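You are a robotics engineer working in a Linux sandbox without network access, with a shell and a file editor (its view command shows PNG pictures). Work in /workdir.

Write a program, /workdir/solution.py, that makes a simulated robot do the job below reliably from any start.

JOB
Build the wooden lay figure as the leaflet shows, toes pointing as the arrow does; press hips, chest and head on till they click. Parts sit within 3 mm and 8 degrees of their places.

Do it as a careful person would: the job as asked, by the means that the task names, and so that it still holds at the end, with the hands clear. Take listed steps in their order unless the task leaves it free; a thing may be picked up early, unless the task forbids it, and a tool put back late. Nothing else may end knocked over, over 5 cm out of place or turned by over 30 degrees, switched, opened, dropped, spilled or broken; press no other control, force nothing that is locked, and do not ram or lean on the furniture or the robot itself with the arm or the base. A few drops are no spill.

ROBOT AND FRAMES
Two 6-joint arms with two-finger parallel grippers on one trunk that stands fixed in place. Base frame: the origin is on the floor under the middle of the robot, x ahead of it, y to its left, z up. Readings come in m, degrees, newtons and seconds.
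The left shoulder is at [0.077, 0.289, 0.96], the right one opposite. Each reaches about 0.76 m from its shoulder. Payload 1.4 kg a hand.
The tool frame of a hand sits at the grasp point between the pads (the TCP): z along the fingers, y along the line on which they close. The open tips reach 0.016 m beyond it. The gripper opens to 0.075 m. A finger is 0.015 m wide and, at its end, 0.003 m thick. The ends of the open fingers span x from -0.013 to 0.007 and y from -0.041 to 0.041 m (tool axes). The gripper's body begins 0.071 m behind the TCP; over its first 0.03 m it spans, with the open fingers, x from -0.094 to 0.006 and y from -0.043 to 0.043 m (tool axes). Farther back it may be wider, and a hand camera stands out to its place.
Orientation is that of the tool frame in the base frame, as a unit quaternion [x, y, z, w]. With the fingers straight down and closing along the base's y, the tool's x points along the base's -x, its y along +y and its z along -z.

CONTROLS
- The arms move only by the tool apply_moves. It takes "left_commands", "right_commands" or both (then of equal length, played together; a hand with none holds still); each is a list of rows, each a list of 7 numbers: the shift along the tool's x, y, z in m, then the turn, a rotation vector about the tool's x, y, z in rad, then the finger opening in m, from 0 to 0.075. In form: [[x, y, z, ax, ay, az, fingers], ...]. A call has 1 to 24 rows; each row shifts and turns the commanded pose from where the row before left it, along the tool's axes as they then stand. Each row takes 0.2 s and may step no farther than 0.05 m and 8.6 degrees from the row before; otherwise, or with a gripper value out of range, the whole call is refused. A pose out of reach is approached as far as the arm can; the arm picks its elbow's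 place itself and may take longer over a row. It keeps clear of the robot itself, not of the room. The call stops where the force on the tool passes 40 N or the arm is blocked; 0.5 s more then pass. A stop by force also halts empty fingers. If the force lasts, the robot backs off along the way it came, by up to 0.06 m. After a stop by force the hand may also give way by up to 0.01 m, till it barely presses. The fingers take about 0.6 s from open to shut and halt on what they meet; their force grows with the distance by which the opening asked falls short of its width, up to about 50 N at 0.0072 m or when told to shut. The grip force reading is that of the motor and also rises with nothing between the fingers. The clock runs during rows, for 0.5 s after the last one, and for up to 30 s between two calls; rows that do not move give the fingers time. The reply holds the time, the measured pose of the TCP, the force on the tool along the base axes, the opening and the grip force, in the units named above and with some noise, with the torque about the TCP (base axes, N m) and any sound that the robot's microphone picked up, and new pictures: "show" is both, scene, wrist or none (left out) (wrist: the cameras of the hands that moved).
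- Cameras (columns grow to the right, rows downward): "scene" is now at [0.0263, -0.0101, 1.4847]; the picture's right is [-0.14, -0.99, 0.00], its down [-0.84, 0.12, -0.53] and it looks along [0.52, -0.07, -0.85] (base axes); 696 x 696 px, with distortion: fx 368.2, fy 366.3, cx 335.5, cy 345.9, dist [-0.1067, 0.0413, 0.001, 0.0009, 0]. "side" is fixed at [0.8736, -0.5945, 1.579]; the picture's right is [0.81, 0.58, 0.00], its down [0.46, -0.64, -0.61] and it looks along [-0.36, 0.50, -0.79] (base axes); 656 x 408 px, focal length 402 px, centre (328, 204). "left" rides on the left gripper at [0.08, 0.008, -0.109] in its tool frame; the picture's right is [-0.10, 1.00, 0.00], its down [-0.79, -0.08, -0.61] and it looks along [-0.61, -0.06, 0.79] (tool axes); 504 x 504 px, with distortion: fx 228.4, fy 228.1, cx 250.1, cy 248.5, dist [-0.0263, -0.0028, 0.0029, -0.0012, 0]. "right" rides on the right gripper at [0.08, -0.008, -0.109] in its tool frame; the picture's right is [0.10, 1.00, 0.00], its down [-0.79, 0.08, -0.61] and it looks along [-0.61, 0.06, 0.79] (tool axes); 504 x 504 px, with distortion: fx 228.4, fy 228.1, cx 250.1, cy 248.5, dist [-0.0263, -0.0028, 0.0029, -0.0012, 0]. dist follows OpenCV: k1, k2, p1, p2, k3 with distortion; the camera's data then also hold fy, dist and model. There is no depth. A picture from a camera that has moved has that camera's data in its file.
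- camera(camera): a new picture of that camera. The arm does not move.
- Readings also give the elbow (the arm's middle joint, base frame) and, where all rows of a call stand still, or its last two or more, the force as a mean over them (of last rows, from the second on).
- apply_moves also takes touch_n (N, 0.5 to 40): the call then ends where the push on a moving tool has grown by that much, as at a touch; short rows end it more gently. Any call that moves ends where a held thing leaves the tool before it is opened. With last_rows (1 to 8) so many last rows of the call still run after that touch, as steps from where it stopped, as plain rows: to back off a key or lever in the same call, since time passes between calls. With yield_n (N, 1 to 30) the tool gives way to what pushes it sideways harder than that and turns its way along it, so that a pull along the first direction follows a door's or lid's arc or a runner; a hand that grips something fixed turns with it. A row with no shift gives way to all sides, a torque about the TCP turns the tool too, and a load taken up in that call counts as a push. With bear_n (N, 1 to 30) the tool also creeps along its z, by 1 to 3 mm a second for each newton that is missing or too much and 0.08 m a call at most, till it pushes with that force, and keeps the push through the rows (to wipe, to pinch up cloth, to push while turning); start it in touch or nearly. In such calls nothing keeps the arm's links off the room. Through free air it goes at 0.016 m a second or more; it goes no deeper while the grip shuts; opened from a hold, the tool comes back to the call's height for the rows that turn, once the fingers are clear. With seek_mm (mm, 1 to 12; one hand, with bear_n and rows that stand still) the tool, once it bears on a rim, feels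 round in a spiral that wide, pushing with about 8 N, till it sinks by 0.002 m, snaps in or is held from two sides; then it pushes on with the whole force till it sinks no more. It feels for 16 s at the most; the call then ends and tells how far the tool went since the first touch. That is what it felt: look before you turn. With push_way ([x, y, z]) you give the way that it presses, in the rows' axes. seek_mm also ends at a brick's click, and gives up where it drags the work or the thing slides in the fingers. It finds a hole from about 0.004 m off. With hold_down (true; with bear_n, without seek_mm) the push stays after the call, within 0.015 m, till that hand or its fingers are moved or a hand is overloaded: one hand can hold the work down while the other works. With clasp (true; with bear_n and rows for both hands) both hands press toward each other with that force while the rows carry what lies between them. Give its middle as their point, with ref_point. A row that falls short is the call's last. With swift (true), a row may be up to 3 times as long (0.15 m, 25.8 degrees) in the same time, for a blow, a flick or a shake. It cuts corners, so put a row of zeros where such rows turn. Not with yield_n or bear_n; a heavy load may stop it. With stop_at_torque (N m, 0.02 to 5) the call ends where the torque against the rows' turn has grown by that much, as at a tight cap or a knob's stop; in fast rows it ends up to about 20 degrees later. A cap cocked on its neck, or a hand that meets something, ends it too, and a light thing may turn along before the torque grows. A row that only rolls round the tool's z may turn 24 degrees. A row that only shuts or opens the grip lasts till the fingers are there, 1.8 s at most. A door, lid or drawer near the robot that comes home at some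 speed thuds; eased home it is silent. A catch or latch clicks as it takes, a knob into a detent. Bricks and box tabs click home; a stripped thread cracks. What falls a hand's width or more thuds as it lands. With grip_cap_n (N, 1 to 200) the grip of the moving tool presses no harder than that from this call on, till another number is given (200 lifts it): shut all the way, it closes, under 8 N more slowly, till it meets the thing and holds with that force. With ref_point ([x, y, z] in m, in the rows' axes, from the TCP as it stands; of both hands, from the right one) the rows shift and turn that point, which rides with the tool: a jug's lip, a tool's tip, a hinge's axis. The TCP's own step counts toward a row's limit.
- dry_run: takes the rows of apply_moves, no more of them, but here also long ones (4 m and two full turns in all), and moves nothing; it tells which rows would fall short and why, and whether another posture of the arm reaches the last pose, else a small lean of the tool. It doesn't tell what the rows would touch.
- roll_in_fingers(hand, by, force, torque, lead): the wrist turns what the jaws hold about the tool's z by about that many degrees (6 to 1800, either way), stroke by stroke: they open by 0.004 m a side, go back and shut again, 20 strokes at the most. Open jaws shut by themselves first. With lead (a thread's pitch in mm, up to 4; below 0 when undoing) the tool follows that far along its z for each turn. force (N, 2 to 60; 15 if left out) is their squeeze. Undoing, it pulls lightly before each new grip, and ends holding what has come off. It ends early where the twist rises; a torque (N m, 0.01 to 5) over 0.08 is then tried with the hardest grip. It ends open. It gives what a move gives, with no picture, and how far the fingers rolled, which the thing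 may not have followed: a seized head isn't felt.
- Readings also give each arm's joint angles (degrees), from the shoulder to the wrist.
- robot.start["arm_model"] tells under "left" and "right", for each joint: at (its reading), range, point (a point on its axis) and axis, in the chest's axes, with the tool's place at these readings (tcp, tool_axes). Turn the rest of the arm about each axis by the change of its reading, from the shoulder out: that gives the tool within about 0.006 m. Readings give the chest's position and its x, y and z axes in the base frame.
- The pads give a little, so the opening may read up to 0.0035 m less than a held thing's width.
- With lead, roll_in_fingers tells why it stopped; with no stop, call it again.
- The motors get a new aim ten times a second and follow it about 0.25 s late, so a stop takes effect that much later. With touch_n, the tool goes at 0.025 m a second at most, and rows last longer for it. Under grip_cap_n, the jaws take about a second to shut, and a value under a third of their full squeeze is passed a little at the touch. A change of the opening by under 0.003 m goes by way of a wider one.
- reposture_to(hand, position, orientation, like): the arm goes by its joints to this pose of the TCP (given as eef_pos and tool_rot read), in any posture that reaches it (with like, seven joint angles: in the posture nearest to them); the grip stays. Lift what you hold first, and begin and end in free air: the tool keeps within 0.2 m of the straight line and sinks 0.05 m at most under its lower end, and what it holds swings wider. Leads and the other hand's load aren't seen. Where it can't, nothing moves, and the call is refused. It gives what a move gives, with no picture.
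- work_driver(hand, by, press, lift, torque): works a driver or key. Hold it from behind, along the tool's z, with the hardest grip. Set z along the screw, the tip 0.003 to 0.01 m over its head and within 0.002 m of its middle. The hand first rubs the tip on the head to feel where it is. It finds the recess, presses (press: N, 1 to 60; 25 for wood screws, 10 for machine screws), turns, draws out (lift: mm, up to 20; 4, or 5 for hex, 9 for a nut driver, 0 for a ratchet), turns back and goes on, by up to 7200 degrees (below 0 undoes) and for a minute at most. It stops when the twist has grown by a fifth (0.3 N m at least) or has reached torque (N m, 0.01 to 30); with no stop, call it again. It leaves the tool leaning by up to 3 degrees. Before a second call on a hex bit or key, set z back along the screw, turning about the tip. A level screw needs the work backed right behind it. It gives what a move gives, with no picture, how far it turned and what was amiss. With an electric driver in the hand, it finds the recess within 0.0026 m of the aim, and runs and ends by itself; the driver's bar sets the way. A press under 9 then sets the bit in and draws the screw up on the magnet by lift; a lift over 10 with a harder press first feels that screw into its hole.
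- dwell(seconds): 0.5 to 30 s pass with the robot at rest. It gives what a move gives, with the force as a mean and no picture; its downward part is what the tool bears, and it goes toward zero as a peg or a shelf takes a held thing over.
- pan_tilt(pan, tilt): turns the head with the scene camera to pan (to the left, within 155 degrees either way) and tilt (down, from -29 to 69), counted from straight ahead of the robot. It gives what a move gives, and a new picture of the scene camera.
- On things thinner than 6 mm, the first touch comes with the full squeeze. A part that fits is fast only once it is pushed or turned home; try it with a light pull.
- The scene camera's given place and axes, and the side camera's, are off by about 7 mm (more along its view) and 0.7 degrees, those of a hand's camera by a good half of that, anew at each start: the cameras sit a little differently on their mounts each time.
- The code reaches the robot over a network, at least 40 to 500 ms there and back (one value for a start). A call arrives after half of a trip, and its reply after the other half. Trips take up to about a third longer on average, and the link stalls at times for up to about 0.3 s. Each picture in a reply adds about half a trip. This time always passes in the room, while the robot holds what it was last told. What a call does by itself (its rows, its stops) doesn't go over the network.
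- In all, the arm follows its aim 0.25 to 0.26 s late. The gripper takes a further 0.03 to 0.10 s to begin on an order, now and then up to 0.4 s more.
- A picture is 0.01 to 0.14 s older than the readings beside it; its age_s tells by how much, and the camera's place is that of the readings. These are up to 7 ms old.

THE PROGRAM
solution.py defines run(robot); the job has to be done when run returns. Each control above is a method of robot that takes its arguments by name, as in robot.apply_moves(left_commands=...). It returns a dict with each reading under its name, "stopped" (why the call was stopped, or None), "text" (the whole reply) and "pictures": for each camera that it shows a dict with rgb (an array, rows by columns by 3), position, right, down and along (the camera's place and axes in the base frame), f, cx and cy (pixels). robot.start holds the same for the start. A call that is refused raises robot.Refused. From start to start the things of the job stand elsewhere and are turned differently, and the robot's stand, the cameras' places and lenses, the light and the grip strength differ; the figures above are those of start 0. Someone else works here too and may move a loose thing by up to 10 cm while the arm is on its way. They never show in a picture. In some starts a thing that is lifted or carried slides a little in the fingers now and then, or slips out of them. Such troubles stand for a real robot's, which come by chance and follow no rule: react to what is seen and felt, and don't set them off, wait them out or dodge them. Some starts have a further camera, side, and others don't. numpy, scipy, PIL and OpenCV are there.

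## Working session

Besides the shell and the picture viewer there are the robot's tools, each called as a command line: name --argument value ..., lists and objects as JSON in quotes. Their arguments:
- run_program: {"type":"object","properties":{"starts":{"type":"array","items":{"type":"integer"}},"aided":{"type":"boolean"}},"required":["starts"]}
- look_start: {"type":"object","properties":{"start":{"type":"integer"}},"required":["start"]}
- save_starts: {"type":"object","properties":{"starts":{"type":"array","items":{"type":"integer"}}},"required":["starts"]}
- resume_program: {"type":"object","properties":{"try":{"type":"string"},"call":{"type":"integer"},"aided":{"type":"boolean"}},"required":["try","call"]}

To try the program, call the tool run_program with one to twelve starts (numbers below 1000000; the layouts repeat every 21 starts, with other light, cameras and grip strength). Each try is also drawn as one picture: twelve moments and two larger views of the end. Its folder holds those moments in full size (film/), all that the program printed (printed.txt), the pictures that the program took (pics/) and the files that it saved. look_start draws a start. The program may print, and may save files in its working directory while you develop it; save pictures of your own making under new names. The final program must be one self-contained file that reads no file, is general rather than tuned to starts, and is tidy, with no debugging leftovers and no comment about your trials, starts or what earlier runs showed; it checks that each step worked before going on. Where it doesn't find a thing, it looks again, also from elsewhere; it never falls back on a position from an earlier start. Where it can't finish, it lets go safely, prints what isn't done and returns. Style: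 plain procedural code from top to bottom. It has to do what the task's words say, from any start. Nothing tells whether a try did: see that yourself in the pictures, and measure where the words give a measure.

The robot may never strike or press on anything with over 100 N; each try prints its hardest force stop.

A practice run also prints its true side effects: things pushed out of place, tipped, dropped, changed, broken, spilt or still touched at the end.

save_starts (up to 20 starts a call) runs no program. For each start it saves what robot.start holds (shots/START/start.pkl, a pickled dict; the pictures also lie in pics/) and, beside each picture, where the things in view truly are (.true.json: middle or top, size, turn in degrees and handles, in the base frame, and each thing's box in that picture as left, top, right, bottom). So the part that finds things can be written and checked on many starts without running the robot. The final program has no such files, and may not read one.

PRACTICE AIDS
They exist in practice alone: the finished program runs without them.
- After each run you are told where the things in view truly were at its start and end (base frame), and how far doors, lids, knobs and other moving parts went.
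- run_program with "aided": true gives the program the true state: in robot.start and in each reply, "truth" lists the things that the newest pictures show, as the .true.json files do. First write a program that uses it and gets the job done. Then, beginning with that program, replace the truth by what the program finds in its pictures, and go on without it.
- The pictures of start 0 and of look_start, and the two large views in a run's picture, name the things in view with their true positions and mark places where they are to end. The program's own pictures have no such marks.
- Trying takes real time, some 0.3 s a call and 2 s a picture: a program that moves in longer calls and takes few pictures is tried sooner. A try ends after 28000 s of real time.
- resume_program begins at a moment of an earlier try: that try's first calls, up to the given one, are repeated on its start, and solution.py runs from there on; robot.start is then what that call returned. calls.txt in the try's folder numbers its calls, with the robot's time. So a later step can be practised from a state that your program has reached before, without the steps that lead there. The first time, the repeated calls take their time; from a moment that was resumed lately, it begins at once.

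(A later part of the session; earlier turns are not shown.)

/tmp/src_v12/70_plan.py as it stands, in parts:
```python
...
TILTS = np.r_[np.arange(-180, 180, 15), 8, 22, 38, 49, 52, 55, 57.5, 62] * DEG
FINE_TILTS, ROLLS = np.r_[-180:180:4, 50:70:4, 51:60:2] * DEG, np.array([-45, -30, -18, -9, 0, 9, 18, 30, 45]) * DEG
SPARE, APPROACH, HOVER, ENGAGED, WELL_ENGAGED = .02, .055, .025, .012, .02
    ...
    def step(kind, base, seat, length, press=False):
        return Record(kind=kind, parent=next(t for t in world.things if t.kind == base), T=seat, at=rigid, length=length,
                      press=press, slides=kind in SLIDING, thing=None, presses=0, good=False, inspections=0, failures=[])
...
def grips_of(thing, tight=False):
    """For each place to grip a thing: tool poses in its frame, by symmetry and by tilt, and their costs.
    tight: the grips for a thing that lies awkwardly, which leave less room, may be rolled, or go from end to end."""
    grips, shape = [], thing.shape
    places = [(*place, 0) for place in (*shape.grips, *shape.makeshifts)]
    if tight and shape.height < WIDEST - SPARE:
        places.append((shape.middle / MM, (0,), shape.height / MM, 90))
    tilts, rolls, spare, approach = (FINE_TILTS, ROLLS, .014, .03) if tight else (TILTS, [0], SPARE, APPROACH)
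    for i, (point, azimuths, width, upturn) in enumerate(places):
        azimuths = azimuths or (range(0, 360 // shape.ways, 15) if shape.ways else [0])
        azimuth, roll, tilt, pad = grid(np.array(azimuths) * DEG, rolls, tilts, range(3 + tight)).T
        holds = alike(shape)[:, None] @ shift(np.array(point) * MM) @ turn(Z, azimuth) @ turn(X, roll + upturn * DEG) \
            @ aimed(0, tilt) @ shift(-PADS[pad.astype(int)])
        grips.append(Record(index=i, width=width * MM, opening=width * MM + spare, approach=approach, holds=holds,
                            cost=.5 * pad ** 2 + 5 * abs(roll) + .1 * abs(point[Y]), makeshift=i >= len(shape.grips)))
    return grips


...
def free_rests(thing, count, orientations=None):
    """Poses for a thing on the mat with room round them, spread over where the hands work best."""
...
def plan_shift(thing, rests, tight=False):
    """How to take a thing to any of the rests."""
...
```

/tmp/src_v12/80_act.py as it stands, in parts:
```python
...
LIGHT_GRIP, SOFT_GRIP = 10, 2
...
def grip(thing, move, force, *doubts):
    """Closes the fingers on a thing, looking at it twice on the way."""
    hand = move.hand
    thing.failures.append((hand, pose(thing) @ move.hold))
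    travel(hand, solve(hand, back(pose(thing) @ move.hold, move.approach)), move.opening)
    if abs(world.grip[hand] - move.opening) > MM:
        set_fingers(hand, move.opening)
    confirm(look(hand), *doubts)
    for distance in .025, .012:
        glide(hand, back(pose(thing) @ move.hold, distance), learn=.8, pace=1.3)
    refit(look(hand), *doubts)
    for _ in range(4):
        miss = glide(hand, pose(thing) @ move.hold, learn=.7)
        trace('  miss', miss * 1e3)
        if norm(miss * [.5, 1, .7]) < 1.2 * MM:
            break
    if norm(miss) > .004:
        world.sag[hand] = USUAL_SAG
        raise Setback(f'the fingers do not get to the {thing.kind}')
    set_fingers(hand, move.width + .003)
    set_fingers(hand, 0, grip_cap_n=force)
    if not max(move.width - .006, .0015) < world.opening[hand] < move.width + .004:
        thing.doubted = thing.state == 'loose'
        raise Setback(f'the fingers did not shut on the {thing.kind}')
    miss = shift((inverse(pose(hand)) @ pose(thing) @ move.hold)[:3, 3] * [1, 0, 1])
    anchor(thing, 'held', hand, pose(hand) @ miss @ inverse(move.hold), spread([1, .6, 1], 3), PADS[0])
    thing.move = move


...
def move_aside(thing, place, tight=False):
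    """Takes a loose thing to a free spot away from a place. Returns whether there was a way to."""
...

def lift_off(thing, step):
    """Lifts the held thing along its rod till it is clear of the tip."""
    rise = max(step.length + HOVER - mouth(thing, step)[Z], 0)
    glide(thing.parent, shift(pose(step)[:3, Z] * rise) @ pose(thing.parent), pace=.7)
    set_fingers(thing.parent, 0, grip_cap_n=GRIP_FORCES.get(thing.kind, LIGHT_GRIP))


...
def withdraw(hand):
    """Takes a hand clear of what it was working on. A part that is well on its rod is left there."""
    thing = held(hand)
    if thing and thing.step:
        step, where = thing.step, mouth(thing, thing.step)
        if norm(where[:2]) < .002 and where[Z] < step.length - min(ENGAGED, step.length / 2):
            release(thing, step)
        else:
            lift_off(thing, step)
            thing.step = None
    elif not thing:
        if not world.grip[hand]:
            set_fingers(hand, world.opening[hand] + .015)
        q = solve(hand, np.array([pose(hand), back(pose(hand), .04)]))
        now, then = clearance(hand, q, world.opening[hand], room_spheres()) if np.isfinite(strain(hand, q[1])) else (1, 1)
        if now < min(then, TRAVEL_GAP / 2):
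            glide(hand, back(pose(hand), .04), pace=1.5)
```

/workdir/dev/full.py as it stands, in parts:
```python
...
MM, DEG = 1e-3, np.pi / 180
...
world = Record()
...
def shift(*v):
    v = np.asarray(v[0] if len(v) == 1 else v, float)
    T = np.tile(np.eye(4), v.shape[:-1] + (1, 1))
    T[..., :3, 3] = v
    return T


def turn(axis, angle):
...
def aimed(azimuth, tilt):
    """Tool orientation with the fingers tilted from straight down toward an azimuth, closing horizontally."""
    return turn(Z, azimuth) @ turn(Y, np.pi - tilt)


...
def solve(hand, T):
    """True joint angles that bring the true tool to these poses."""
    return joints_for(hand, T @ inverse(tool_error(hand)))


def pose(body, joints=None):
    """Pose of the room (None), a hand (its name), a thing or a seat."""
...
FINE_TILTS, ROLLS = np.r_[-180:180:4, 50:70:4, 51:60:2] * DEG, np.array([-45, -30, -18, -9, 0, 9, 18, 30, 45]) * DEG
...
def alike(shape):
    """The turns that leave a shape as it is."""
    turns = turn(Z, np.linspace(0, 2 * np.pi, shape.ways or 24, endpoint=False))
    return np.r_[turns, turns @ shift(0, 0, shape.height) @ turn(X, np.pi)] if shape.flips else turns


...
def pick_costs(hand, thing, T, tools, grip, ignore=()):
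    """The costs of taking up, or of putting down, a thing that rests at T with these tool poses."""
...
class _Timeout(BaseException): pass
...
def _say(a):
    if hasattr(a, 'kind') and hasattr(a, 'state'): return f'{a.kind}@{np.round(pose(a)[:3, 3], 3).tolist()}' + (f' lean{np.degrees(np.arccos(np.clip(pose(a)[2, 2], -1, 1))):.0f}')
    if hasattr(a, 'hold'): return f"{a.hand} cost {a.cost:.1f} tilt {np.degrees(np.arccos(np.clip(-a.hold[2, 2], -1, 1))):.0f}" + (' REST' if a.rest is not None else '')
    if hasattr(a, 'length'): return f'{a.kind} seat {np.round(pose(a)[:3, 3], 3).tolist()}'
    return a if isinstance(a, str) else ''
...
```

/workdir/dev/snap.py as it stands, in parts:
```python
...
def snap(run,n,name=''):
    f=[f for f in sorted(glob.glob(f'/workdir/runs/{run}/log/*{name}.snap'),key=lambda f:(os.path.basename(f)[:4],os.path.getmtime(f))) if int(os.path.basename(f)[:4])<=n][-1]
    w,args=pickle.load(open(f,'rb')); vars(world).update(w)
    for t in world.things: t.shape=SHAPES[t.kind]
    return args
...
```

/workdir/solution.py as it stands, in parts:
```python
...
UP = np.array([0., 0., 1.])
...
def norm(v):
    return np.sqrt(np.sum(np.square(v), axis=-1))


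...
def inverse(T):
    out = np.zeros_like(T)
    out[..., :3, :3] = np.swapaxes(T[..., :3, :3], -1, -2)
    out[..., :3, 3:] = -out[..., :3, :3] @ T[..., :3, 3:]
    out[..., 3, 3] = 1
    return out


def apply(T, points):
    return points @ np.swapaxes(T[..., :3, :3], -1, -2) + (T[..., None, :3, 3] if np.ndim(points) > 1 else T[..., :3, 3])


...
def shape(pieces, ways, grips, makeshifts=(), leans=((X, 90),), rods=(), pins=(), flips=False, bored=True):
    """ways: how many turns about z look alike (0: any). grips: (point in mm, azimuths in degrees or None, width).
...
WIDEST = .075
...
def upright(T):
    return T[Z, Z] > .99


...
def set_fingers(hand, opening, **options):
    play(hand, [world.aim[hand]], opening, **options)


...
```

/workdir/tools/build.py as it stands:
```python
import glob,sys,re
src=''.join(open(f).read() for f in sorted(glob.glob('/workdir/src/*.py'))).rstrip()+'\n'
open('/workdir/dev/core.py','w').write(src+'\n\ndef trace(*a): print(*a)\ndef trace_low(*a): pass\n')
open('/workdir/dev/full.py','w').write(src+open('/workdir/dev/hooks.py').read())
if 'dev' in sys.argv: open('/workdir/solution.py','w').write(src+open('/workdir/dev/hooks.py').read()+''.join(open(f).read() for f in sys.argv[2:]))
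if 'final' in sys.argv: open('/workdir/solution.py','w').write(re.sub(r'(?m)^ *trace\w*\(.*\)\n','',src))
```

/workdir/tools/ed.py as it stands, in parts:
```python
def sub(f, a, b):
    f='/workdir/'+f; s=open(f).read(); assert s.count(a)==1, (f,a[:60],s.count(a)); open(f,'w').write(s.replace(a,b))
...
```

View /workdir/view/fail.png

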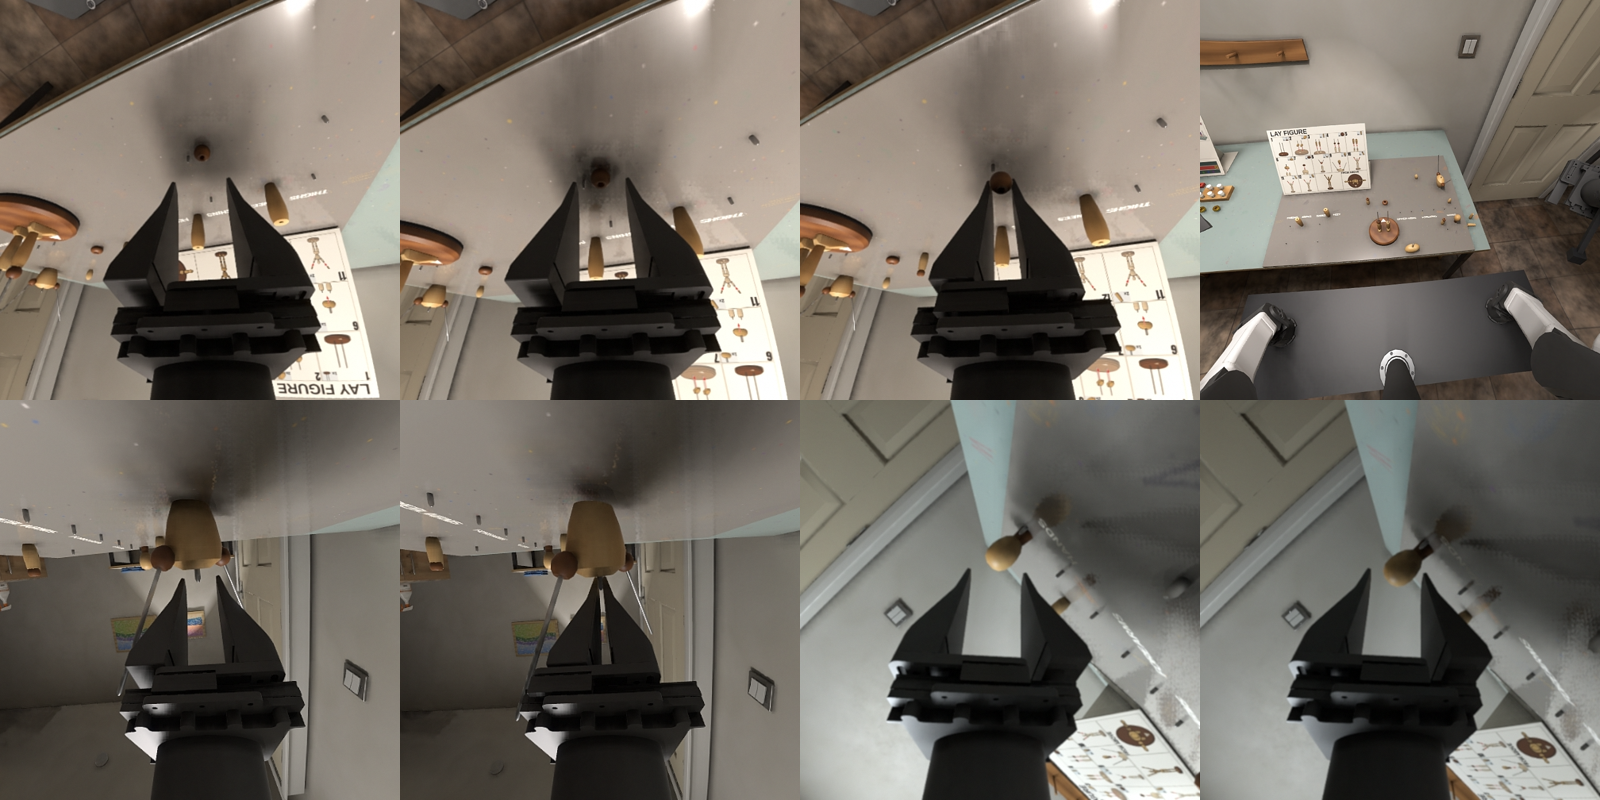

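```bash
cd /workdir && sed -n 1,87p src/20_parts.py; cat dev/hooks.py; sed -n 1,30p dev/x4.py; python - <<'E'
from PIL import Image
W=Image.new('RGB',(3*504,504))
for i,n in enumerate(('1018_right','1021_right','1033_right')):
    W.paste(Image.open(f'/workdir/runs/039_start100/pics/{n}.png').convert('RGB'),(i*504,0))
W.save('/workdir/view/fail2.png')
E
```

```text
# ---------------------------------------------------------------------------------------------------- the parts
# Each part's frame has its origin at the mouth of its bore and z along the bore. The figure faces -y.

def lathe(radii, heights, squash=1., sides=24):
    """Vertices of a turned piece. Millimetres in, metres out; a pair of heights is spread evenly."""
    z = np.linspace(*heights, len(radii)) if len(heights) == 2 else heights
    a = np.arange(sides) * 2 * np.pi / sides
    return np.array([(r * np.cos(t), r * np.sin(t) * squash, h) for r, h in zip(radii, z) for t in a]) * MM


def ball(centre, radius):
    a = np.linspace(.15, np.pi - .15, 11)
    return lathe(radius * np.sin(a), -radius * np.cos(a)) + centre


def spheres_in(points):
    """A few spheres that fill a convex piece to within 2 mm of its surface."""
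    planes = facets(points, SIX_SIDES)
    step = max(1.5 * MM, np.ptp(points, axis=0).max() / 30)
    cells = grid(*[(a + b) / 2 + step * np.arange(-n, n + 1) for a, b in zip(points.min(0), points.max(0))
                   for n in [int((b - a) / 2 / step)]])
    depth = -np.max([cells @ p[:3] + p[3] for p in planes], axis=0)
    inner = np.c_[cells, depth][depth > .55 * depth.max()]
    skin = np.r_[cells[(depth > 0) & (depth < step)], points[::3]]
    covers = np.array([norm(skin - s[:3]) < s[3] + 2 * MM for s in inner])
    chosen = []
    while covers.sum(1).max() > len(skin) / 300:
        chosen.append(covers.sum(1).argmax())
        covers = covers[:, ~covers[chosen[-1]]]
    return inner[chosen] + [0, 0, 0, .5 * MM]


def shape(pieces, ways, grips, makeshifts=(), leans=((X, 90),), rods=(), pins=(), flips=False, bored=True):
    """ways: how many turns about z look alike (0: any). grips: (point in mm, azimuths in degrees or None, width).
    makeshifts: further grips, in which it may turn. leans: the ways it can lie other than upright (axis, degrees).
    flips: whether it is the same upside down. bored: whether its bore goes right through."""
    points = np.vstack([p for _, p in pieces])
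    spheres = [spheres_in(p) for m, p in pieces if m != BARE]
    spheres += [chain(a, b, r, 2 * r) for a, b, r in list(rods) + list(pins)]
    return Record(pieces=pieces, ways=ways, grips=grips, makeshifts=makeshifts, leans=leans, rods=rods, flips=flips,
                  bored=bored, points=points, spheres=np.vstack(spheres), height=points[:, Z].max(),
                  middle=(points.min(0) + points.max(0)) / 2)


FOOT_SECTIONS = [(12, 3.5, 3.2, 7), (8, 6.4, 5.4, 12.5), (1, 7.3, 6.5, 13), (-6, 7.8, 6.2, 13), (-12, 8.1, 7, 10.8),
                 (-18, 8.3, 8.1, 7.8), (-24, 6.4, 5.6, 6.6), (-30, 3.6, 3.6, 4.8)]
FOOT = np.array([(s * w, y, z) for y, low, high, top in FOOT_SECTIONS for s in (-1, 1)
                 for w, z in ((low, 0), (low, top / 2), (high, top))]) * MM
ARROW = np.array([(-11.5, -36.5, 20), (11.5, -36.5, 20), (0, -52.5, 20)]) * MM
LEG_RODS = [shift(s * .018, 0, .020) for s in (-1, 1)]
ARM_RODS = [shift(s * .0329, 0, .043) @ turn(Y, s * 28 * DEG) for s in (-1, 1)]
LEG_ROD_LENGTH, ARM_ROD_LENGTH, ROD_RADIUS = .143, .097, .002
CROSSWISE = (0, 90, 180, 270)

SHAPES = {
    'stand': shape([(DARK, lathe([62, 62, 56.5], [5.5, 14.3, 20.2], sides=72)), (BARE, ARROW)], 1,
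                   [((s * 18, 0, 148), None, 4) for s in (-1, 1)], leans=(),
                   rods=[(T[:3, 3], apply(T, UP * LEG_ROD_LENGTH), ROD_RADIUS) for T in LEG_RODS], bored=False),
    'foot': shape([(LIGHT, FOOT)], 1, [((0, y, z), (90, 270), 16) for y, z in ((2, 7), (-6, 7), (-15, 5.5))],
                  [((0, -9, 4.7), (0, 180), 42)], leans=((Y, 96), (Y, -96), (Y, 180))),
    'shin': shape([(LIGHT, lathe([5.5, 6.1, 6.7, 7.2, 7.6, 8.05, 8.2, 7.8, 6.3], [0, 49.2]))], 0, [((0, 0, 33), None, 17)]),
    'knee': shape([(DARK, lathe([5.2, 6.6, 7.6, 8.1, 8.3, 8.1, 7.6, 6.6, 5.2], [0, 14]))], 0, [((0, 0, 7), None, 17)],
                  leans=((X, 45), (X, 90)), flips=True),
    'thigh': shape([(LIGHT, lathe([6.6, 7.6, 8.6, 9.4, 10, 10.5, 10.5, 9.9, 8.3], [0, 54.2]))], 0, [((0, 0, 36), None, 22)]),
    'hips': shape([(LIGHT, lathe([23.7, 26.8, 29.5, 29.8, 29.6, 28, 25, 21.8, 10.5], [0, 30], .55, 40))], 2,
                  [((0, 0, 45), CROSSWISE, 6), ((0, 0, 14), (0, 180), 33)], pins=[(UP * .03, UP * .054, .0035)], bored=False),
    'waist': shape([(DARK, lathe([8.7, 10.6, 11.8, 12.5, 12.8, 12.5, 11.8, 10.6, 8.7], [0, 13.7]))], 0,
                   [((0, 0, 7), None, 26)], leans=((X, 45), (X, 90)), flips=True),
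    'chest': shape([(LIGHT, lathe([18.3, 21, 24.5, 27, 28.5, 28.8, 27.3, 14.3], [0, 7.7, 15.4, 23, 30.7, 38.4, 46, 53.3], .6, 40))]
                   + [(DARK, ball(T[:3, 3], 9.4)) for T in ARM_RODS], 2,
                   [((0, 0, 39), (0, 180), 34.5), ((0, 0, 60), None, 5)],
                   rods=[(apply(T, UP * .009), apply(T, UP * ARM_ROD_LENGTH), ROD_RADIUS) for T in ARM_RODS],
                   pins=[(UP * .053, UP * .062, .0025)], bored=False),
    'head': shape([(LIGHT, lathe([6, 8.8, 10.8, 12.6, 13.6, 13.3, 11.3, 8.1, 4.2],
                                 [13, 14.5, 18, 23.3, 29.6, 35.8, 41.1, 44.7, 46])),
                   (DARK, lathe([7.5, 6.4], [0, 14]))], 0, [((0, 0, 31), None, 27)], bored=False),
    'upper arm': shape([(LIGHT, lathe([6.2, 7.2, 7.8, 7.85, 7.85, 7.65, 7.3, 6.8, 6.3], [0, 31.3])),
                        (DARK, lathe([4.9, 6.7, 7.1, 6.7, 5.2], [31.3, 42]))], 0,
                       [((0, 0, 18), None, 16), ((0, 0, 36.5), None, 14)]),
    'forearm': shape([(LIGHT, lathe([5.7, 6.6, 6.8, 6.7, 6.4, 6, 5.7, 5.2, 4.7], [0, 35.2]))], 0,
                     [((0, 0, 17), None, 13), ((0, 0, 29), None, 11)]),
    'hand': shape([(LIGHT, lathe([5.6, 6.9, 8.2, 8.65, 9.1, 8.7, 8.15, 6.65, 3.6], [0, 28.5], .72))], 2,
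                  [((0, 0, 16), (0,), 14)], [((0, 0, 16), (30, 60, 75, 90, 105, 120, 150), 16.5)], bored=False),
}
KIT = ['stand', 'hips', 'waist', 'chest', 'head'] + 2 * ['foot', 'shin', 'knee', 'thigh', 'upper arm', 'forearm', 'hand']



# ==== development hooks (not part of the final program) ====
import pickle as _pk, time as _tm, os as _os, sys as _sys, traceback as _tb
cv2.setNumThreads(1)
np.set_printoptions(precision=2, suppress=True, linewidth=220, legacy='1.25')
_D = Record(n=0, depth=0, save=True, t0=_tm.time(), snap=0, out=_sys.stdout)
def trace(*a):
    print(f"[{_D.n:4d} {getattr(world, 'reply', {}).get('time', 0):6.0f}s cpu{_tm.process_time():4.0f}]" + '  ' * _D.depth, *a, flush=True, file=_D.out)
def trace_low(thing, shown, share):
    if share < .6: trace('  stock', thing.kind, shown, round(share, 2))
class _Timeout(BaseException): pass
class _Logged:
    def __init__(s, robot):
        s.robot, s.start, s.Refused = robot, robot.start, robot.Refused; _os.makedirs('log', exist_ok=True); s.keep('start', {}, robot.start)
    def keep(s, name, kw, r):
        if not _D.save: return
        e = {k: v for k, v in r.items() if k != 'pictures'}
        e['pictures'] = {c: dict(p, rgb=cv2.imencode('.png', np.ascontiguousarray(p['rgb'], np.uint8))[1]) for c, p in (r.get('pictures') or {}).items() if c != 'side'}
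        _pk.dump((name, kw, e), open(f'log/{_D.n:04d}.pkl', 'wb'))
    def __getattr__(s, name):
        def call(**kw):
            if _tm.time() - _D.t0 > 5000: raise _Timeout()
            r = getattr(s.robot, name)(**kw); _D.n += 1; s.keep(name, kw, r)
            snd = [l for l in r.get('text', '').split('\n') if 'sound' in l or 'heard' in l]
            if snd or r.get('stopped'): trace('   ', snd, r.get('stopped'))
            return r
        return call
def _snapshot(name, args):
    if _D.save:
        _pk.dump(({k: v for k, v in vars(world).items() if k not in ('robot', 'reply')}, args), open(f'log/{_D.n:04d}_{name}.snap', 'wb'))
def _say(a):
    if hasattr(a, 'kind') and hasattr(a, 'state'): return f'{a.kind}@{np.round(pose(a)[:3, 3], 3).tolist()}' + (f' lean{np.degrees(np.arccos(np.clip(pose(a)[2, 2], -1, 1))):.0f}')
    if hasattr(a, 'hold'): return f"{a.hand} cost {a.cost:.1f} tilt {np.degrees(np.arccos(np.clip(-a.hold[2, 2], -1, 1))):.0f}" + (' REST' if a.rest is not None else '')
    if hasattr(a, 'length'): return f'{a.kind} seat {np.round(pose(a)[:3, 3], 3).tolist()}'
    return a if isinstance(a, str) else ''
def _wrap(name):
    f = globals()[name]
    def g(*a, **k):
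        trace(name, *[_say(x) for x in a]) if name != 'add_part' else None; _snapshot(name, a); _D.depth += 1
        try: return f(*a, **k)
        except Setback as e: trace('SETBACK', e); raise
        except ValueError: _tb.print_exc(file=_D.out); raise
        finally: _D.depth -= 1
    globals()[name] = g
for _n in ('survey', 'place_stand', 'add_part', 'pick', 'put_down', 'thread', 'recover', 'take_stock', 'set_aside', 'mend', 'inspect', 'seat', 'press', 'make_room'):
    if _n in globals(): _wrap(_n)
def _draw(v, k=1.5):
    im = cv2.resize((255 * (v.rgb[..., ::-1] / 255.) ** .7).astype(np.uint8), None, fx=k, fy=k, interpolation=cv2.INTER_CUBIC)
    for f in features(v) + fingertips(v):
        for p in np.round(((f.pixels + .5) * k - .5) * 16).astype(np.int32): cv2.circle(im, (int(p[0]), int(p[1])), 9, (0, 255, 0) if f.material is not None else (255, 0, 255), -1, cv2.LINE_AA, 4)
    return im[::-1, ::-1] if v.camera != 'scene' else im
_refit = refit
def refit(views, *doubts, **k):
    try: return _refit(views, *doubts, **k)
    finally:
        trace('  fit', '+'.join(v.camera[0] for v in views), *[f'{t.kind} {support(t, views)[0]:.0f}/{support(t, views)[1]:.2f}' for t, _ in doubts], *[f'open {world.opening[h] * 1e3:.1f}' for h in HANDS if held(h)])
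        for v in views:
            place_camera(v); cv2.imwrite(f'log/{_D.n:04d}_{v.camera}.jpg', _draw(v))
_survey = survey
def survey():
    _survey(); trace(*[_say(t) if t.state != 'lost' else t.kind + ' LOST' for t in world.things])
    for h in HANDS: trace(h, world.x[six(OFFSETS[h])] / DEG, world.x[six(TOOLS[h])][:3] * 1e3)
_run = run
def run(robot):
    if _D.save: _os.makedirs('log', exist_ok=True); _D.out = open('log/trace.txt', 'w')
    try: _run(_Logged(robot))
    except (Exception, _Timeout) as e: _tb.print_exc(file=_D.out); print('EXC', repr(e)[:150])
    import resource; trace('end; real', round(_tm.time() - _D.t0), 'MB', resource.getrusage(resource.RUSAGE_SELF).ru_maxrss // 1024)
def survey(): pass
def place_stand(): pass
def build():
    h = 'right'; T0 = shift(.50, -.14, 1.12) @ aimed(20 * DEG, 45 * DEG); way = np.array([0, .47, -.88]); out = {}
    def series(name, n, rows, step, dither=0, still=0, period=2, poll=False):
        play(h, [solve(h, shift(-way * .01) @ T0)] * 4); s = -.01; res = []
        for i in range(n):
            Q = solve(h, np.array([shift(way * (s + step * (k + 1) / rows)) @ T0 for k in range(rows)])); s += step
            sg = np.resize([1, -1] if period == 2 else [1, 1, -1, -1], rows)[:, None] * np.r_[np.ones(max(rows - 2, 0)), .5, 0][:rows, None]
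            play(h, list(Q + sg * dither * np.array([.4, 1, -1, -1, .7, .6]) * DEG) + [Q[-1]] * still)
            r = np.r_[(world.aim[h] - world.joints[h]) / DEG, (pose(h)[:3, 3] - (shift(way * s) @ T0)[:3, 3]) * 1e3, world.reply[h + '_contact_force']]
            if poll:
                play(h, [Q[-1]]); r = np.r_[r, (world.aim[h] - world.joints[h]) / DEG]
            trace(name, r)
    series('A', 12, 2, .003, poll=True)
    series('B', 12, 8, .003)
    series('C', 8, 20, .004)
    series('D', 12, 8, .003, .4)
    series('E', 12, 8, .003, .8)
    series('F', 12, 8, .003, .3, period=4)
    series('G', 10, 8, .008)
```

View /workdir/view/fail2.png

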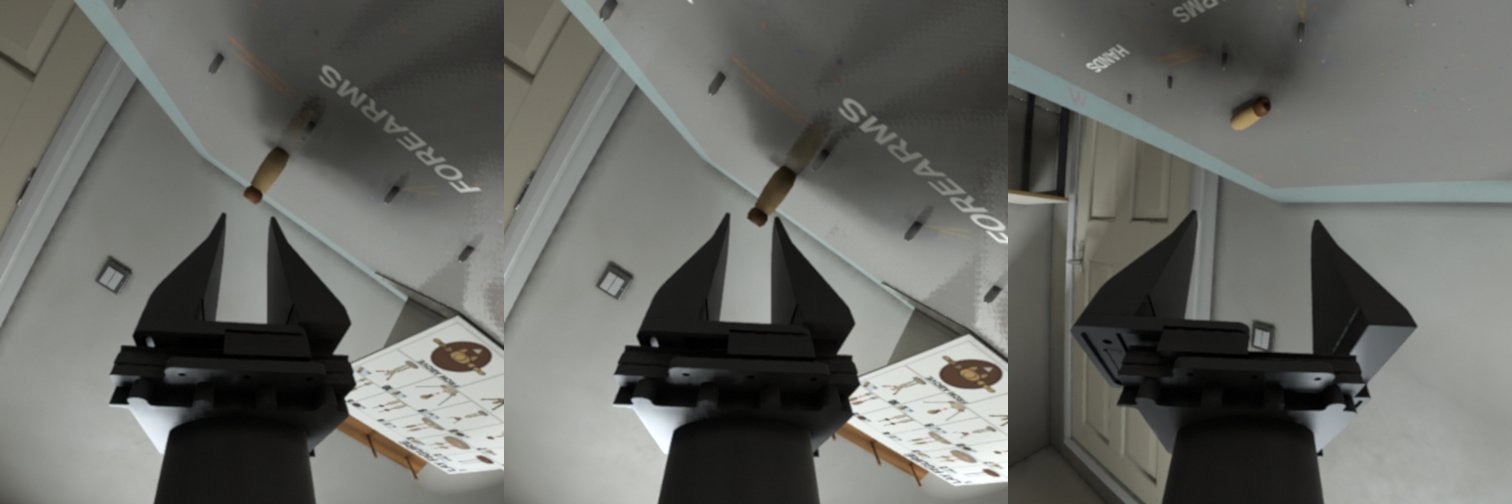

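```bash
cd /workdir && cat dev/snap.py | head -30; ls runs/037_start79/log/*make_room* runs/*start58/log/*make_room* runs/*start37/log/*make_room* 2>/dev/null; grep -n "make_room" -A6 runs/037_start79/log/trace.txt | cut -c1-170 | head -60; cat tools/ed.py
```

```text
import sys,glob,pickle,os; sys.path.insert(0,'/workdir/dev')
import full; from full import *
full._D.save=False
def snap(run,n,name=''):
    f=[f for f in sorted(glob.glob(f'/workdir/runs/{run}/log/*{name}.snap'),key=lambda f:(os.path.basename(f)[:4],os.path.getmtime(f))) if int(os.path.basename(f)[:4])<=n][-1]
    w,args=pickle.load(open(f,'rb')); vars(world).update(w)
    for t in world.things: t.shape=SHAPES[t.kind]
    return args
def call(run,n):
    name,kw,e=pickle.load(open(f'/workdir/runs/{run}/log/{n:04d}.pkl','rb'))
    for p in e['pictures'].values(): p['rgb']=cv2.imdecode(p['rgb'],1)
    return name,kw,e
def at(run,n):
    e=call(run,n)[2]
    for h in HANDS: world.joints[h]=joints_for(h,read_pose(e,h)); world.opening[h]=e[h+'_opening']
    return e
def gaps(hand,limit=.012):
    T=pose(hand); out=[]
    for name,piece in zip('f1 f2 f3 f1 f2 f3 body wrist cam bracket'.split(),hand_pieces(hand,world.opening[hand])):
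        for t in present():
            s=moved(inverse(T)@pose(t),t.shape.spheres); g=(outside(piece,s[:,:3])-s[:,3]).min()
            if g<limit: out.append(f'{name}-{t.kind} {g*1e3:.1f}')
    return out
if __name__=='__main__':
    run,hand,a,b=sys.argv[1],sys.argv[2],int(sys.argv[3]),int(sys.argv[4]); snap(run,a)
    for n in range(a,b+1): at(run,n); print(n,gaps(hand))
runs/032_start37/log/0189_make_room.snap
runs/032_start37/log/0207_make_room.snap
runs/032_start37/log/0224_make_room.snap
runs/032_start37/log/0624_make_room.snap
runs/032_start37/log/0646_make_room.snap
runs/032_start37/log/0651_make_room.snap
runs/032_start37/log/0654_make_room.snap
runs/032_start37/log/0686_make_room.snap
runs/032_start37/log/0690_make_room.snap
runs/032_start37/log/0693_make_room.snap
runs/032_start37/log/0725_make_room.snap
runs/032_start37/log/0729_make_room.snap
runs/034_start58/log/0116_make_room.snap
runs/034_start58/log/0747_make_room.snap
runs/034_start58/log/0853_make_room.snap
runs/034_start58/log/0874_make_room.snap
runs/034_start58/log/0878_make_room.snap
runs/034_start58/log/0914_make_room.snap
runs/034_start58/log/0918_make_room.snap
runs/034_start58/log/0921_make_room.snap
runs/034_start58/log/0957_make_room.snap
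runs/034_start58/log/0961_make_room.snap
runs/037_start79/log/0154_make_room.snap
120:[ 154    406s cpu  51]   make_room foot@[0.194, 0.113, 0.739] lean0
121-[ 154    406s cpu  55]     pick foot@[0.194, 0.113, 0.739] lean0 left cost 9.2 tilt 22 REST
122-[ 158    426s cpu  55]         fit l foot 51/1.00
123-[ 161    432s cpu  55]         fit l foot 56/0.96
124-[ 162    435s cpu  55]         miss [0.24 1.22 0.69]
125-[ 163    437s cpu  55]         miss [-0.57 -1.18  0.28]
126-[ 164    439s cpu  55]         miss [-0.52 -1.3   0.28]
def sub(f, a, b):
    f='/workdir/'+f; s=open(f).read(); assert s.count(a)==1, (f,a[:60],s.count(a)); open(f,'w').write(s.replace(a,b))
def between(f, a, b, new):
    """replaces from the start of a up to the start of b (None: the end)"""
    f='/workdir/'+f; s=open(f).read(); assert s.count(a)==1,(f,a,s.count(a)); i=s.index(a); j=s.index(b,i+1) if b else len(s); open(f,'w').write(s[:i]+new+s[j:])
```

```bash
cd /workdir && python tools/build.py && cat > dev/far.py <<'E'
from snap import *
import full
for run,n in (('034_start58',747),('037_start79',154)):
    args=snap(run,n,'make_room')
    thing=max([t for t in world.things if t.kind=='upper arm'],key=lambda t:pose(t)[0,3])
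    print(run,pose(thing)[:3,3],pose(thing)[2,2])
    pads=np.array([(0,0,7),(1,0,10),(2,0,12.5),(4,0,16.5),(-3,0,7),(-6,0,7),(-9,0,6),(-3,0,10),(-6,0,10),(-3,0,12)])*MM
    for point,width in (((0,0,36.5),14),):
        for ip,pad in enumerate(pads):
            row=[]
            for roll in (-45,-30,-18,-9,0,9):
                holds=alike(thing.shape)[:,None]@shift(np.array(point)*MM)@turn(X,roll*DEG)@aimed(0,FINE_TILTS)@shift(-pad)
                g=Record(opening=width*MM+.014,approach=.03)
                c=pick_costs('right',thing,pose(thing),holds,g)
                k=np.unravel_index(c.argmin(),c.shape)
                q=solve('right',pose(thing)@holds[k])
                row.append(f'{roll}: {c.min():.1f} t{FINE_TILTS[k[1]]/DEG:.0f} e{q[2]/DEG:.0f}' if np.isfinite(c.min()) else f'{roll}: -')
            print(pad*1e3,' | '.join(row))
E
cd dev && time python far.py
```

```text
034_start58 [ 0.77 -0.1   0.74] 0.9999987408558062
[0. 0. 7.] -45: - | -30: - | -18: - | -9: - | 0: - | 9: -
[ 1.  0. 10.] -45: - | -30: 2.8 t62 e33 | -18: - | -9: - | 0: - | 9: -
[ 2.   0.  12.5] -45: - | -30: 2.2 t62 e36 | -18: - | -9: - | 0: - | 9: -
[ 4.   0.  16.5] -45: 1.9 t60 e48 | -30: 1.5 t62 e39 | -18: - | -9: - | 0: 3.3 t64 e29 | 9: -
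[-3.  0.  7.] -45: - | -30: - | -18: - | -9: - | 0: - | 9: -
[-6.  0.  7.] -45: - | -30: - | -18: - | -9: - | 0: - | 9: -
[-9.  0.  6.] -45: - | -30: - | -18: - | -9: - | 0: - | 9: -
[-3.  0. 10.] -45: - | -30: - | -18: - | -9: - | 0: - | 9: -
[-6.  0. 10.] -45: - | -30: - | -18: - | -9: - | 0: - | 9: -
[-3.  0. 12.] -45: - | -30: - | -18: - | -9: - | 0: - | 9: -
037_start79 [ 0.77 -0.1   0.74] 0.999999989229204
[0. 0. 7.] -45: - | -30: - | -18: - | -9: - | 0: - | 9: -
[ 1.  0. 10.] -45: - | -30: 2.9 t62 e32 | -18: - | -9: - | 0: - | 9: -
[ 2.   0.  12.5] -45: - | -30: 2.3 t62 e35 | -18: - | -9: - | 0: - | 9: -
[ 4.   0.  16.5] -45: 2.0 t62 e49 | -30: 1.6 t62 e38 | -18: 4.1 t64 e23 | -9: - | 0: 3.6 t64 e25 | 9: -
[-3.  0.  7.] -45: - | -30: - | -18: - | -9: - | 0: - | 9: -
[-6.  0.  7.] -45: - | -30: - | -18: - | -9: - | 0: - | 9: -
[-9.  0.  6.] -45: - | -30: - | -18: - | -9: - | 0: - | 9: -
[-3.  0. 10.] -45: - | -30: - | -18: - | -9: - | 0: - | 9: -
[-6.  0. 10.] -45: - | -30: - | -18: - | -9: - | 0: - | 9: -
[-3.  0. 12.] -45: - | -30: - | -18: - | -9: - | 0: - | 9: -
real	0m2.589s
user	0m2.596s
sys	0m0.136s
```

```bash
cd /workdir/dev && cat > far.py <<'E'
from snap import *
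import full
for run,n in (('037_start79',154),):
    args=snap(run,n,'make_room')
    thing=max([t for t in world.things if t.kind=='upper arm'],key=lambda t:pose(t)[0,3])
    pads=np.array([(0,0,4),(0,0,7),(2,0,7),(1,0,10),(-2,0,9)])*MM
    for point,width in (((0,0,36.5),14),((0,0,28),14),((0,0,18),16)):
      for spare in .014,.024,.034:
        for ip,pad in enumerate(pads):
            row=[]
            for roll in (-60,-45,-37,-30,-24,-18):
                tilts=np.arange(50,90,1.)*DEG
                holds=turn(Z,np.arange(0,360,5)*DEG)[:,None]@shift(np.array(point)*MM)@turn(X,roll*DEG)@aimed(0,tilts)@shift(-pad)
                g=Record(opening=width*MM+spare,approach=.03)
                c=pick_costs('right',thing,pose(thing),holds,g)
                k=np.unravel_index(c.argmin(),c.shape)
                q=solve('right',pose(thing)@holds[k])
                if np.isfinite(c.min()): row.append(f'{roll}: {c.min():.1f} t{tilts[k[1]]/DEG:.0f} e{q[2]/DEG:.0f}')
            if row: print(point[2],spare,pad*1e3,' | '.join(row))
E
time python far.py
```

```text
36.5 0.014 [2. 0. 7.] -30: 3.4 t62 e28
36.5 0.014 [ 1.  0. 10.] -30: 2.9 t62 e33 | -24: 3.9 t62 e24
36.5 0.024 [0. 0. 4.] -45: 2.6 t62 e39 | -37: 2.8 t61 e31
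36.5 0.024 [0. 0. 7.] -45: 2.3 t63 e43 | -37: 2.2 t61 e35 | -30: 3.3 t61 e25
36.5 0.024 [2. 0. 7.] -45: 2.1 t63 e43 | -37: 2.1 t61 e34 | -30: 3.0 t61 e25
36.5 0.024 [ 1.  0. 10.] -45: 2.0 t63 e45 | -37: 1.9 t61 e38 | -30: 2.3 t61 e30 | -24: 3.9 t62 e24
36.5 0.024 [-2.  0.  9.] -37: 2.4 t61 e37 | -30: 2.7 t60 e27
36.5 0.034 [0. 0. 4.] -45: 2.4 t62 e39 | -37: 2.6 t60 e29
36.5 0.034 [0. 0. 7.] -45: 2.0 t62 e42 | -37: 1.9 t60 e33 | -30: 3.3 t61 e25
36.5 0.034 [2. 0. 7.] -45: 1.7 t62 e42 | -37: 1.8 t60 e33 | -30: 3.0 t61 e25
36.5 0.034 [ 1.  0. 10.] -45: 1.5 t62 e44 | -37: 1.4 t60 e36 | -30: 2.3 t60 e27 | -24: 3.9 t62 e24
36.5 0.034 [-2.  0.  9.] -45: 2.1 t62 e43 | -37: 1.8 t60 e36 | -30: 2.7 t60 e27
28 0.014 [ 1.  0. 10.] -30: 4.6 t59 e21
28 0.024 [0. 0. 7.] -37: 3.4 t58 e27
28 0.024 [2. 0. 7.] -45: 2.9 t59 e38 | -37: 3.1 t58 e27
28 0.024 [ 1.  0. 10.] -45: 2.7 t59 e41 | -37: 2.6 t58 e32 | -30: 4.6 t59 e21
28 0.024 [-2.  0.  9.] -37: 3.1 t57 e29
28 0.034 [0. 0. 4.] -45: 2.9 t57 e33
28 0.034 [0. 0. 7.] -45: 2.3 t56 e35 | -37: 3.1 t57 e25
28 0.034 [2. 0. 7.] -45: 2.0 t57 e37 | -37: 2.9 t57 e24
28 0.034 [ 1.  0. 10.] -45: 1.7 t56 e39 | -37: 2.2 t57 e30 | -30: 4.6 t59 e21
28 0.034 [-2.  0.  9.] -45: 2.3 t56 e38 | -37: 2.7 t56 e26
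real	0m10.392s
user	0m19.928s
sys	0m0.088s
```

```bash
cd /workdir && python - <<'E'
import sys; sys.path.insert(0,'tools')
from ed import *
sub('src/70_plan.py',"np.array([-45, -30, -18, -9, 0, 9, 18, 30, 45]) * DEG","np.array([-45, -37, -30, -18, -9, 0, 9, 18, 30, 37, 45]) * DEG")
sub('src/70_plan.py','''    tight: the grips for a thing that lies awkwardly, which leave less room, may be rolled, or go from end to end."""''',
'''    tight: the grips for a thing that lies awkwardly, which leave less room, may be rolled, or go from end to end.
    A rolled grip turns the thing as it shuts, so it should reach well round it, for which it may open wider."""''')
sub('src/70_plan.py','''    tilts, rolls, spare, approach = (FINE_TILTS, ROLLS, .014, .03) if tight else (TILTS, [0], SPARE, APPROACH)''',
'''    tilts, rolls, spares, approach = (FINE_TILTS, ROLLS, (.014, .026), .03) if tight else (TILTS, [0], [SPARE], APPROACH)''')
sub('src/70_plan.py','''        grips.append(Record(index=i, width=width * MM, opening=width * MM + spare, approach=approach, holds=holds,
                            cost=.5 * pad ** 2 + 5 * abs(roll) + .1 * abs(point[Y]), makeshift=i >= len(shape.grips)))''',
'''        cost = .5 * pad ** 2 + 5 * abs(roll) * (1 + pad) + .1 * abs(point[Y])
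        grips += [Record(index=i, width=width * MM, opening=min(width * MM + spare, WIDEST), approach=approach, holds=holds,
                         cost=cost, makeshift=i >= len(shape.grips)) for spare in spares]''')
sub('src/80_act.py','''    set_fingers(hand, move.width + .003)
    set_fingers(hand, 0, grip_cap_n=force)''','''    if upright(pose(thing)) and abs(move.hold[Z, Y]) > .25:
        set_fingers(hand, 0, grip_cap_n=SOFT_GRIP)
    else:
        set_fingers(hand, move.width + .003)
    set_fingers(hand, 0, grip_cap_n=force)''')
sub('src/80_act.py','''    """Closes the fingers on a thing, looking at it twice on the way."""''','''    """Closes the fingers on a thing, looking at it twice on the way; slowly if they meet a standing thing at a slant."""''')
sub('src/80_act.py','''    """Takes a hand clear of what it was working on. A part that is well on its rod is left there."""''',
'''    """Takes a hand clear of what it was working on. A part that is well on its rod is left there;
    one that is off it gets a single lift, which the arm may be too short for."""''')
sub('src/80_act.py','''        else:
            lift_off(thing, step)
            thing.step = None''','''        else:
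            if norm(where[:2]) > .008 or where[Z] > step.length + MM:
                thing.step = None
            lift_off(thing, step)
            thing.step = None''')
E
grep -n "def upright" -A3 src/*.py; grep -n "def refit" -A22 src/*.py | cut -c1-170; grep -n "def confirm" -A8 src/*.py | cut -c1-170
cat > dev/x_far.py <<'E'

MOST_STALLS = 3
def build():
    thing = max([t for t in world.things if t.kind == 'upper arm'], key=lambda t: pose(t)[0, 3])
    if pose(thing)[0, 3] > .7:
        if not move_aside(thing, pose(thing)[:3, 3], True): print('NO GRIP', _say(thing))
    print('RESULT', _say(thing))
    raise _Timeout()
_pick0 = pick
def pick(thing, move):
    T = pose(thing) @ move.hold
    print('grip', move.hand, 'open', round(move.opening * 1e3), 'slant', round(np.degrees(np.arcsin(T[2, 1]))), 'ball in tool', np.round(apply(inverse(move.hold), UP * .0365) * 1e3), 'elbow', round(solve(move.hand, T)[2] / DEG))
    _pick0(thing, move)
E
python tools/build.py dev dev/x_far.py && python -m py_compile solution.py && cd dev && python - <<'E'
from snap import *
import time
args=snap('037_start79',154,'make_room')
world.random=np.random.default_rng(0)
thing=max([t for t in world.things if t.kind=='upper arm'],key=lambda t:pose(t)[0,3])
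t=time.time(); m=plan_shift(thing,[r for r in free_rests(thing,6)],True)
T=pose(thing)@m.hold
print(m.cost,m.hand,m.opening,np.degrees(np.arcsin(T[2,1])),apply(inverse(m.hold),UP*.0365)*1e3,solve(m.hand,T)/DEG,time.time()-t)
E
```

```text
src/57_recognise.py:12:def upright(T):
src/57_recognise.py-13-    return T[Z, Z] > .99
src/57_recognise.py-14-
src/57_recognise.py-15-
src/75_survey.py:158:def refit(views, *doubts):
src/75_survey.py-159-    """Fits the views, allowing each (thing, sigma) to have moved that much or, if that fits clearly better, much more.
src/75_survey.py-160-    Returns the things that cannot be fitted; the estimate then stays as it was."""
src/75_survey.py-161-    x, P, poses = world.x, world.P, [thing.T for thing, _ in doubts]
src/75_survey.py-162-
src/75_survey.py-163-    def restore():
src/75_survey.py-164-        world.x, world.P = x.copy(), P.copy()
src/75_survey.py-165-        for (thing, _), T in zip(doubts, poses):
src/75_survey.py-166-            thing.T = T
src/75_survey.py-167-        for view in views:
src/75_survey.py-168-            place_camera(view)
src/75_survey.py-169-
src/75_survey.py-170-    def attempt(wide):
src/75_survey.py-171-        restore()
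src/75_survey.py-172-        for (thing, sigma), search in zip(doubts, wide):
src/75_survey.py-173-            spins = thing.state == 'mounted' and thing.shape.ways and not thing.parent.press
src/75_survey.py-174-            if search:
src/75_survey.py-175-                find_turn(views, thing) if spins else hunt(views, thing, 10 * sigma)
src/75_survey.py-176-            loosen(thing, sigma * (2 if spins else 5) ** search, apply(thing.T, thing.shape.middle * (not spins)))
src/75_survey.py-177-        fit_outlines(views)
src/75_survey.py-178-        return np.array([support(thing, views) for thing, _ in doubts]).T
src/75_survey.py-179-
src/75_survey.py-180-    shown, shares = attempt([False] * len(doubts))
src/75_survey.py:196:def confirm(views, *doubts):
src/75_survey.py-197-    for thing in refit(views, *doubts):
src/75_survey.py-198-        thing.doubted = thing.state != 'mounted'
src/75_survey.py-199-        raise Setback(f'the {thing.kind} is not where it should be')
6.725460255734718 right 0.04 -37.00831404462834 [0. 0. 7.] [ 16.25  86.74  32.95  -5.95  -8.41 -44.86] 5.904309272766113
```

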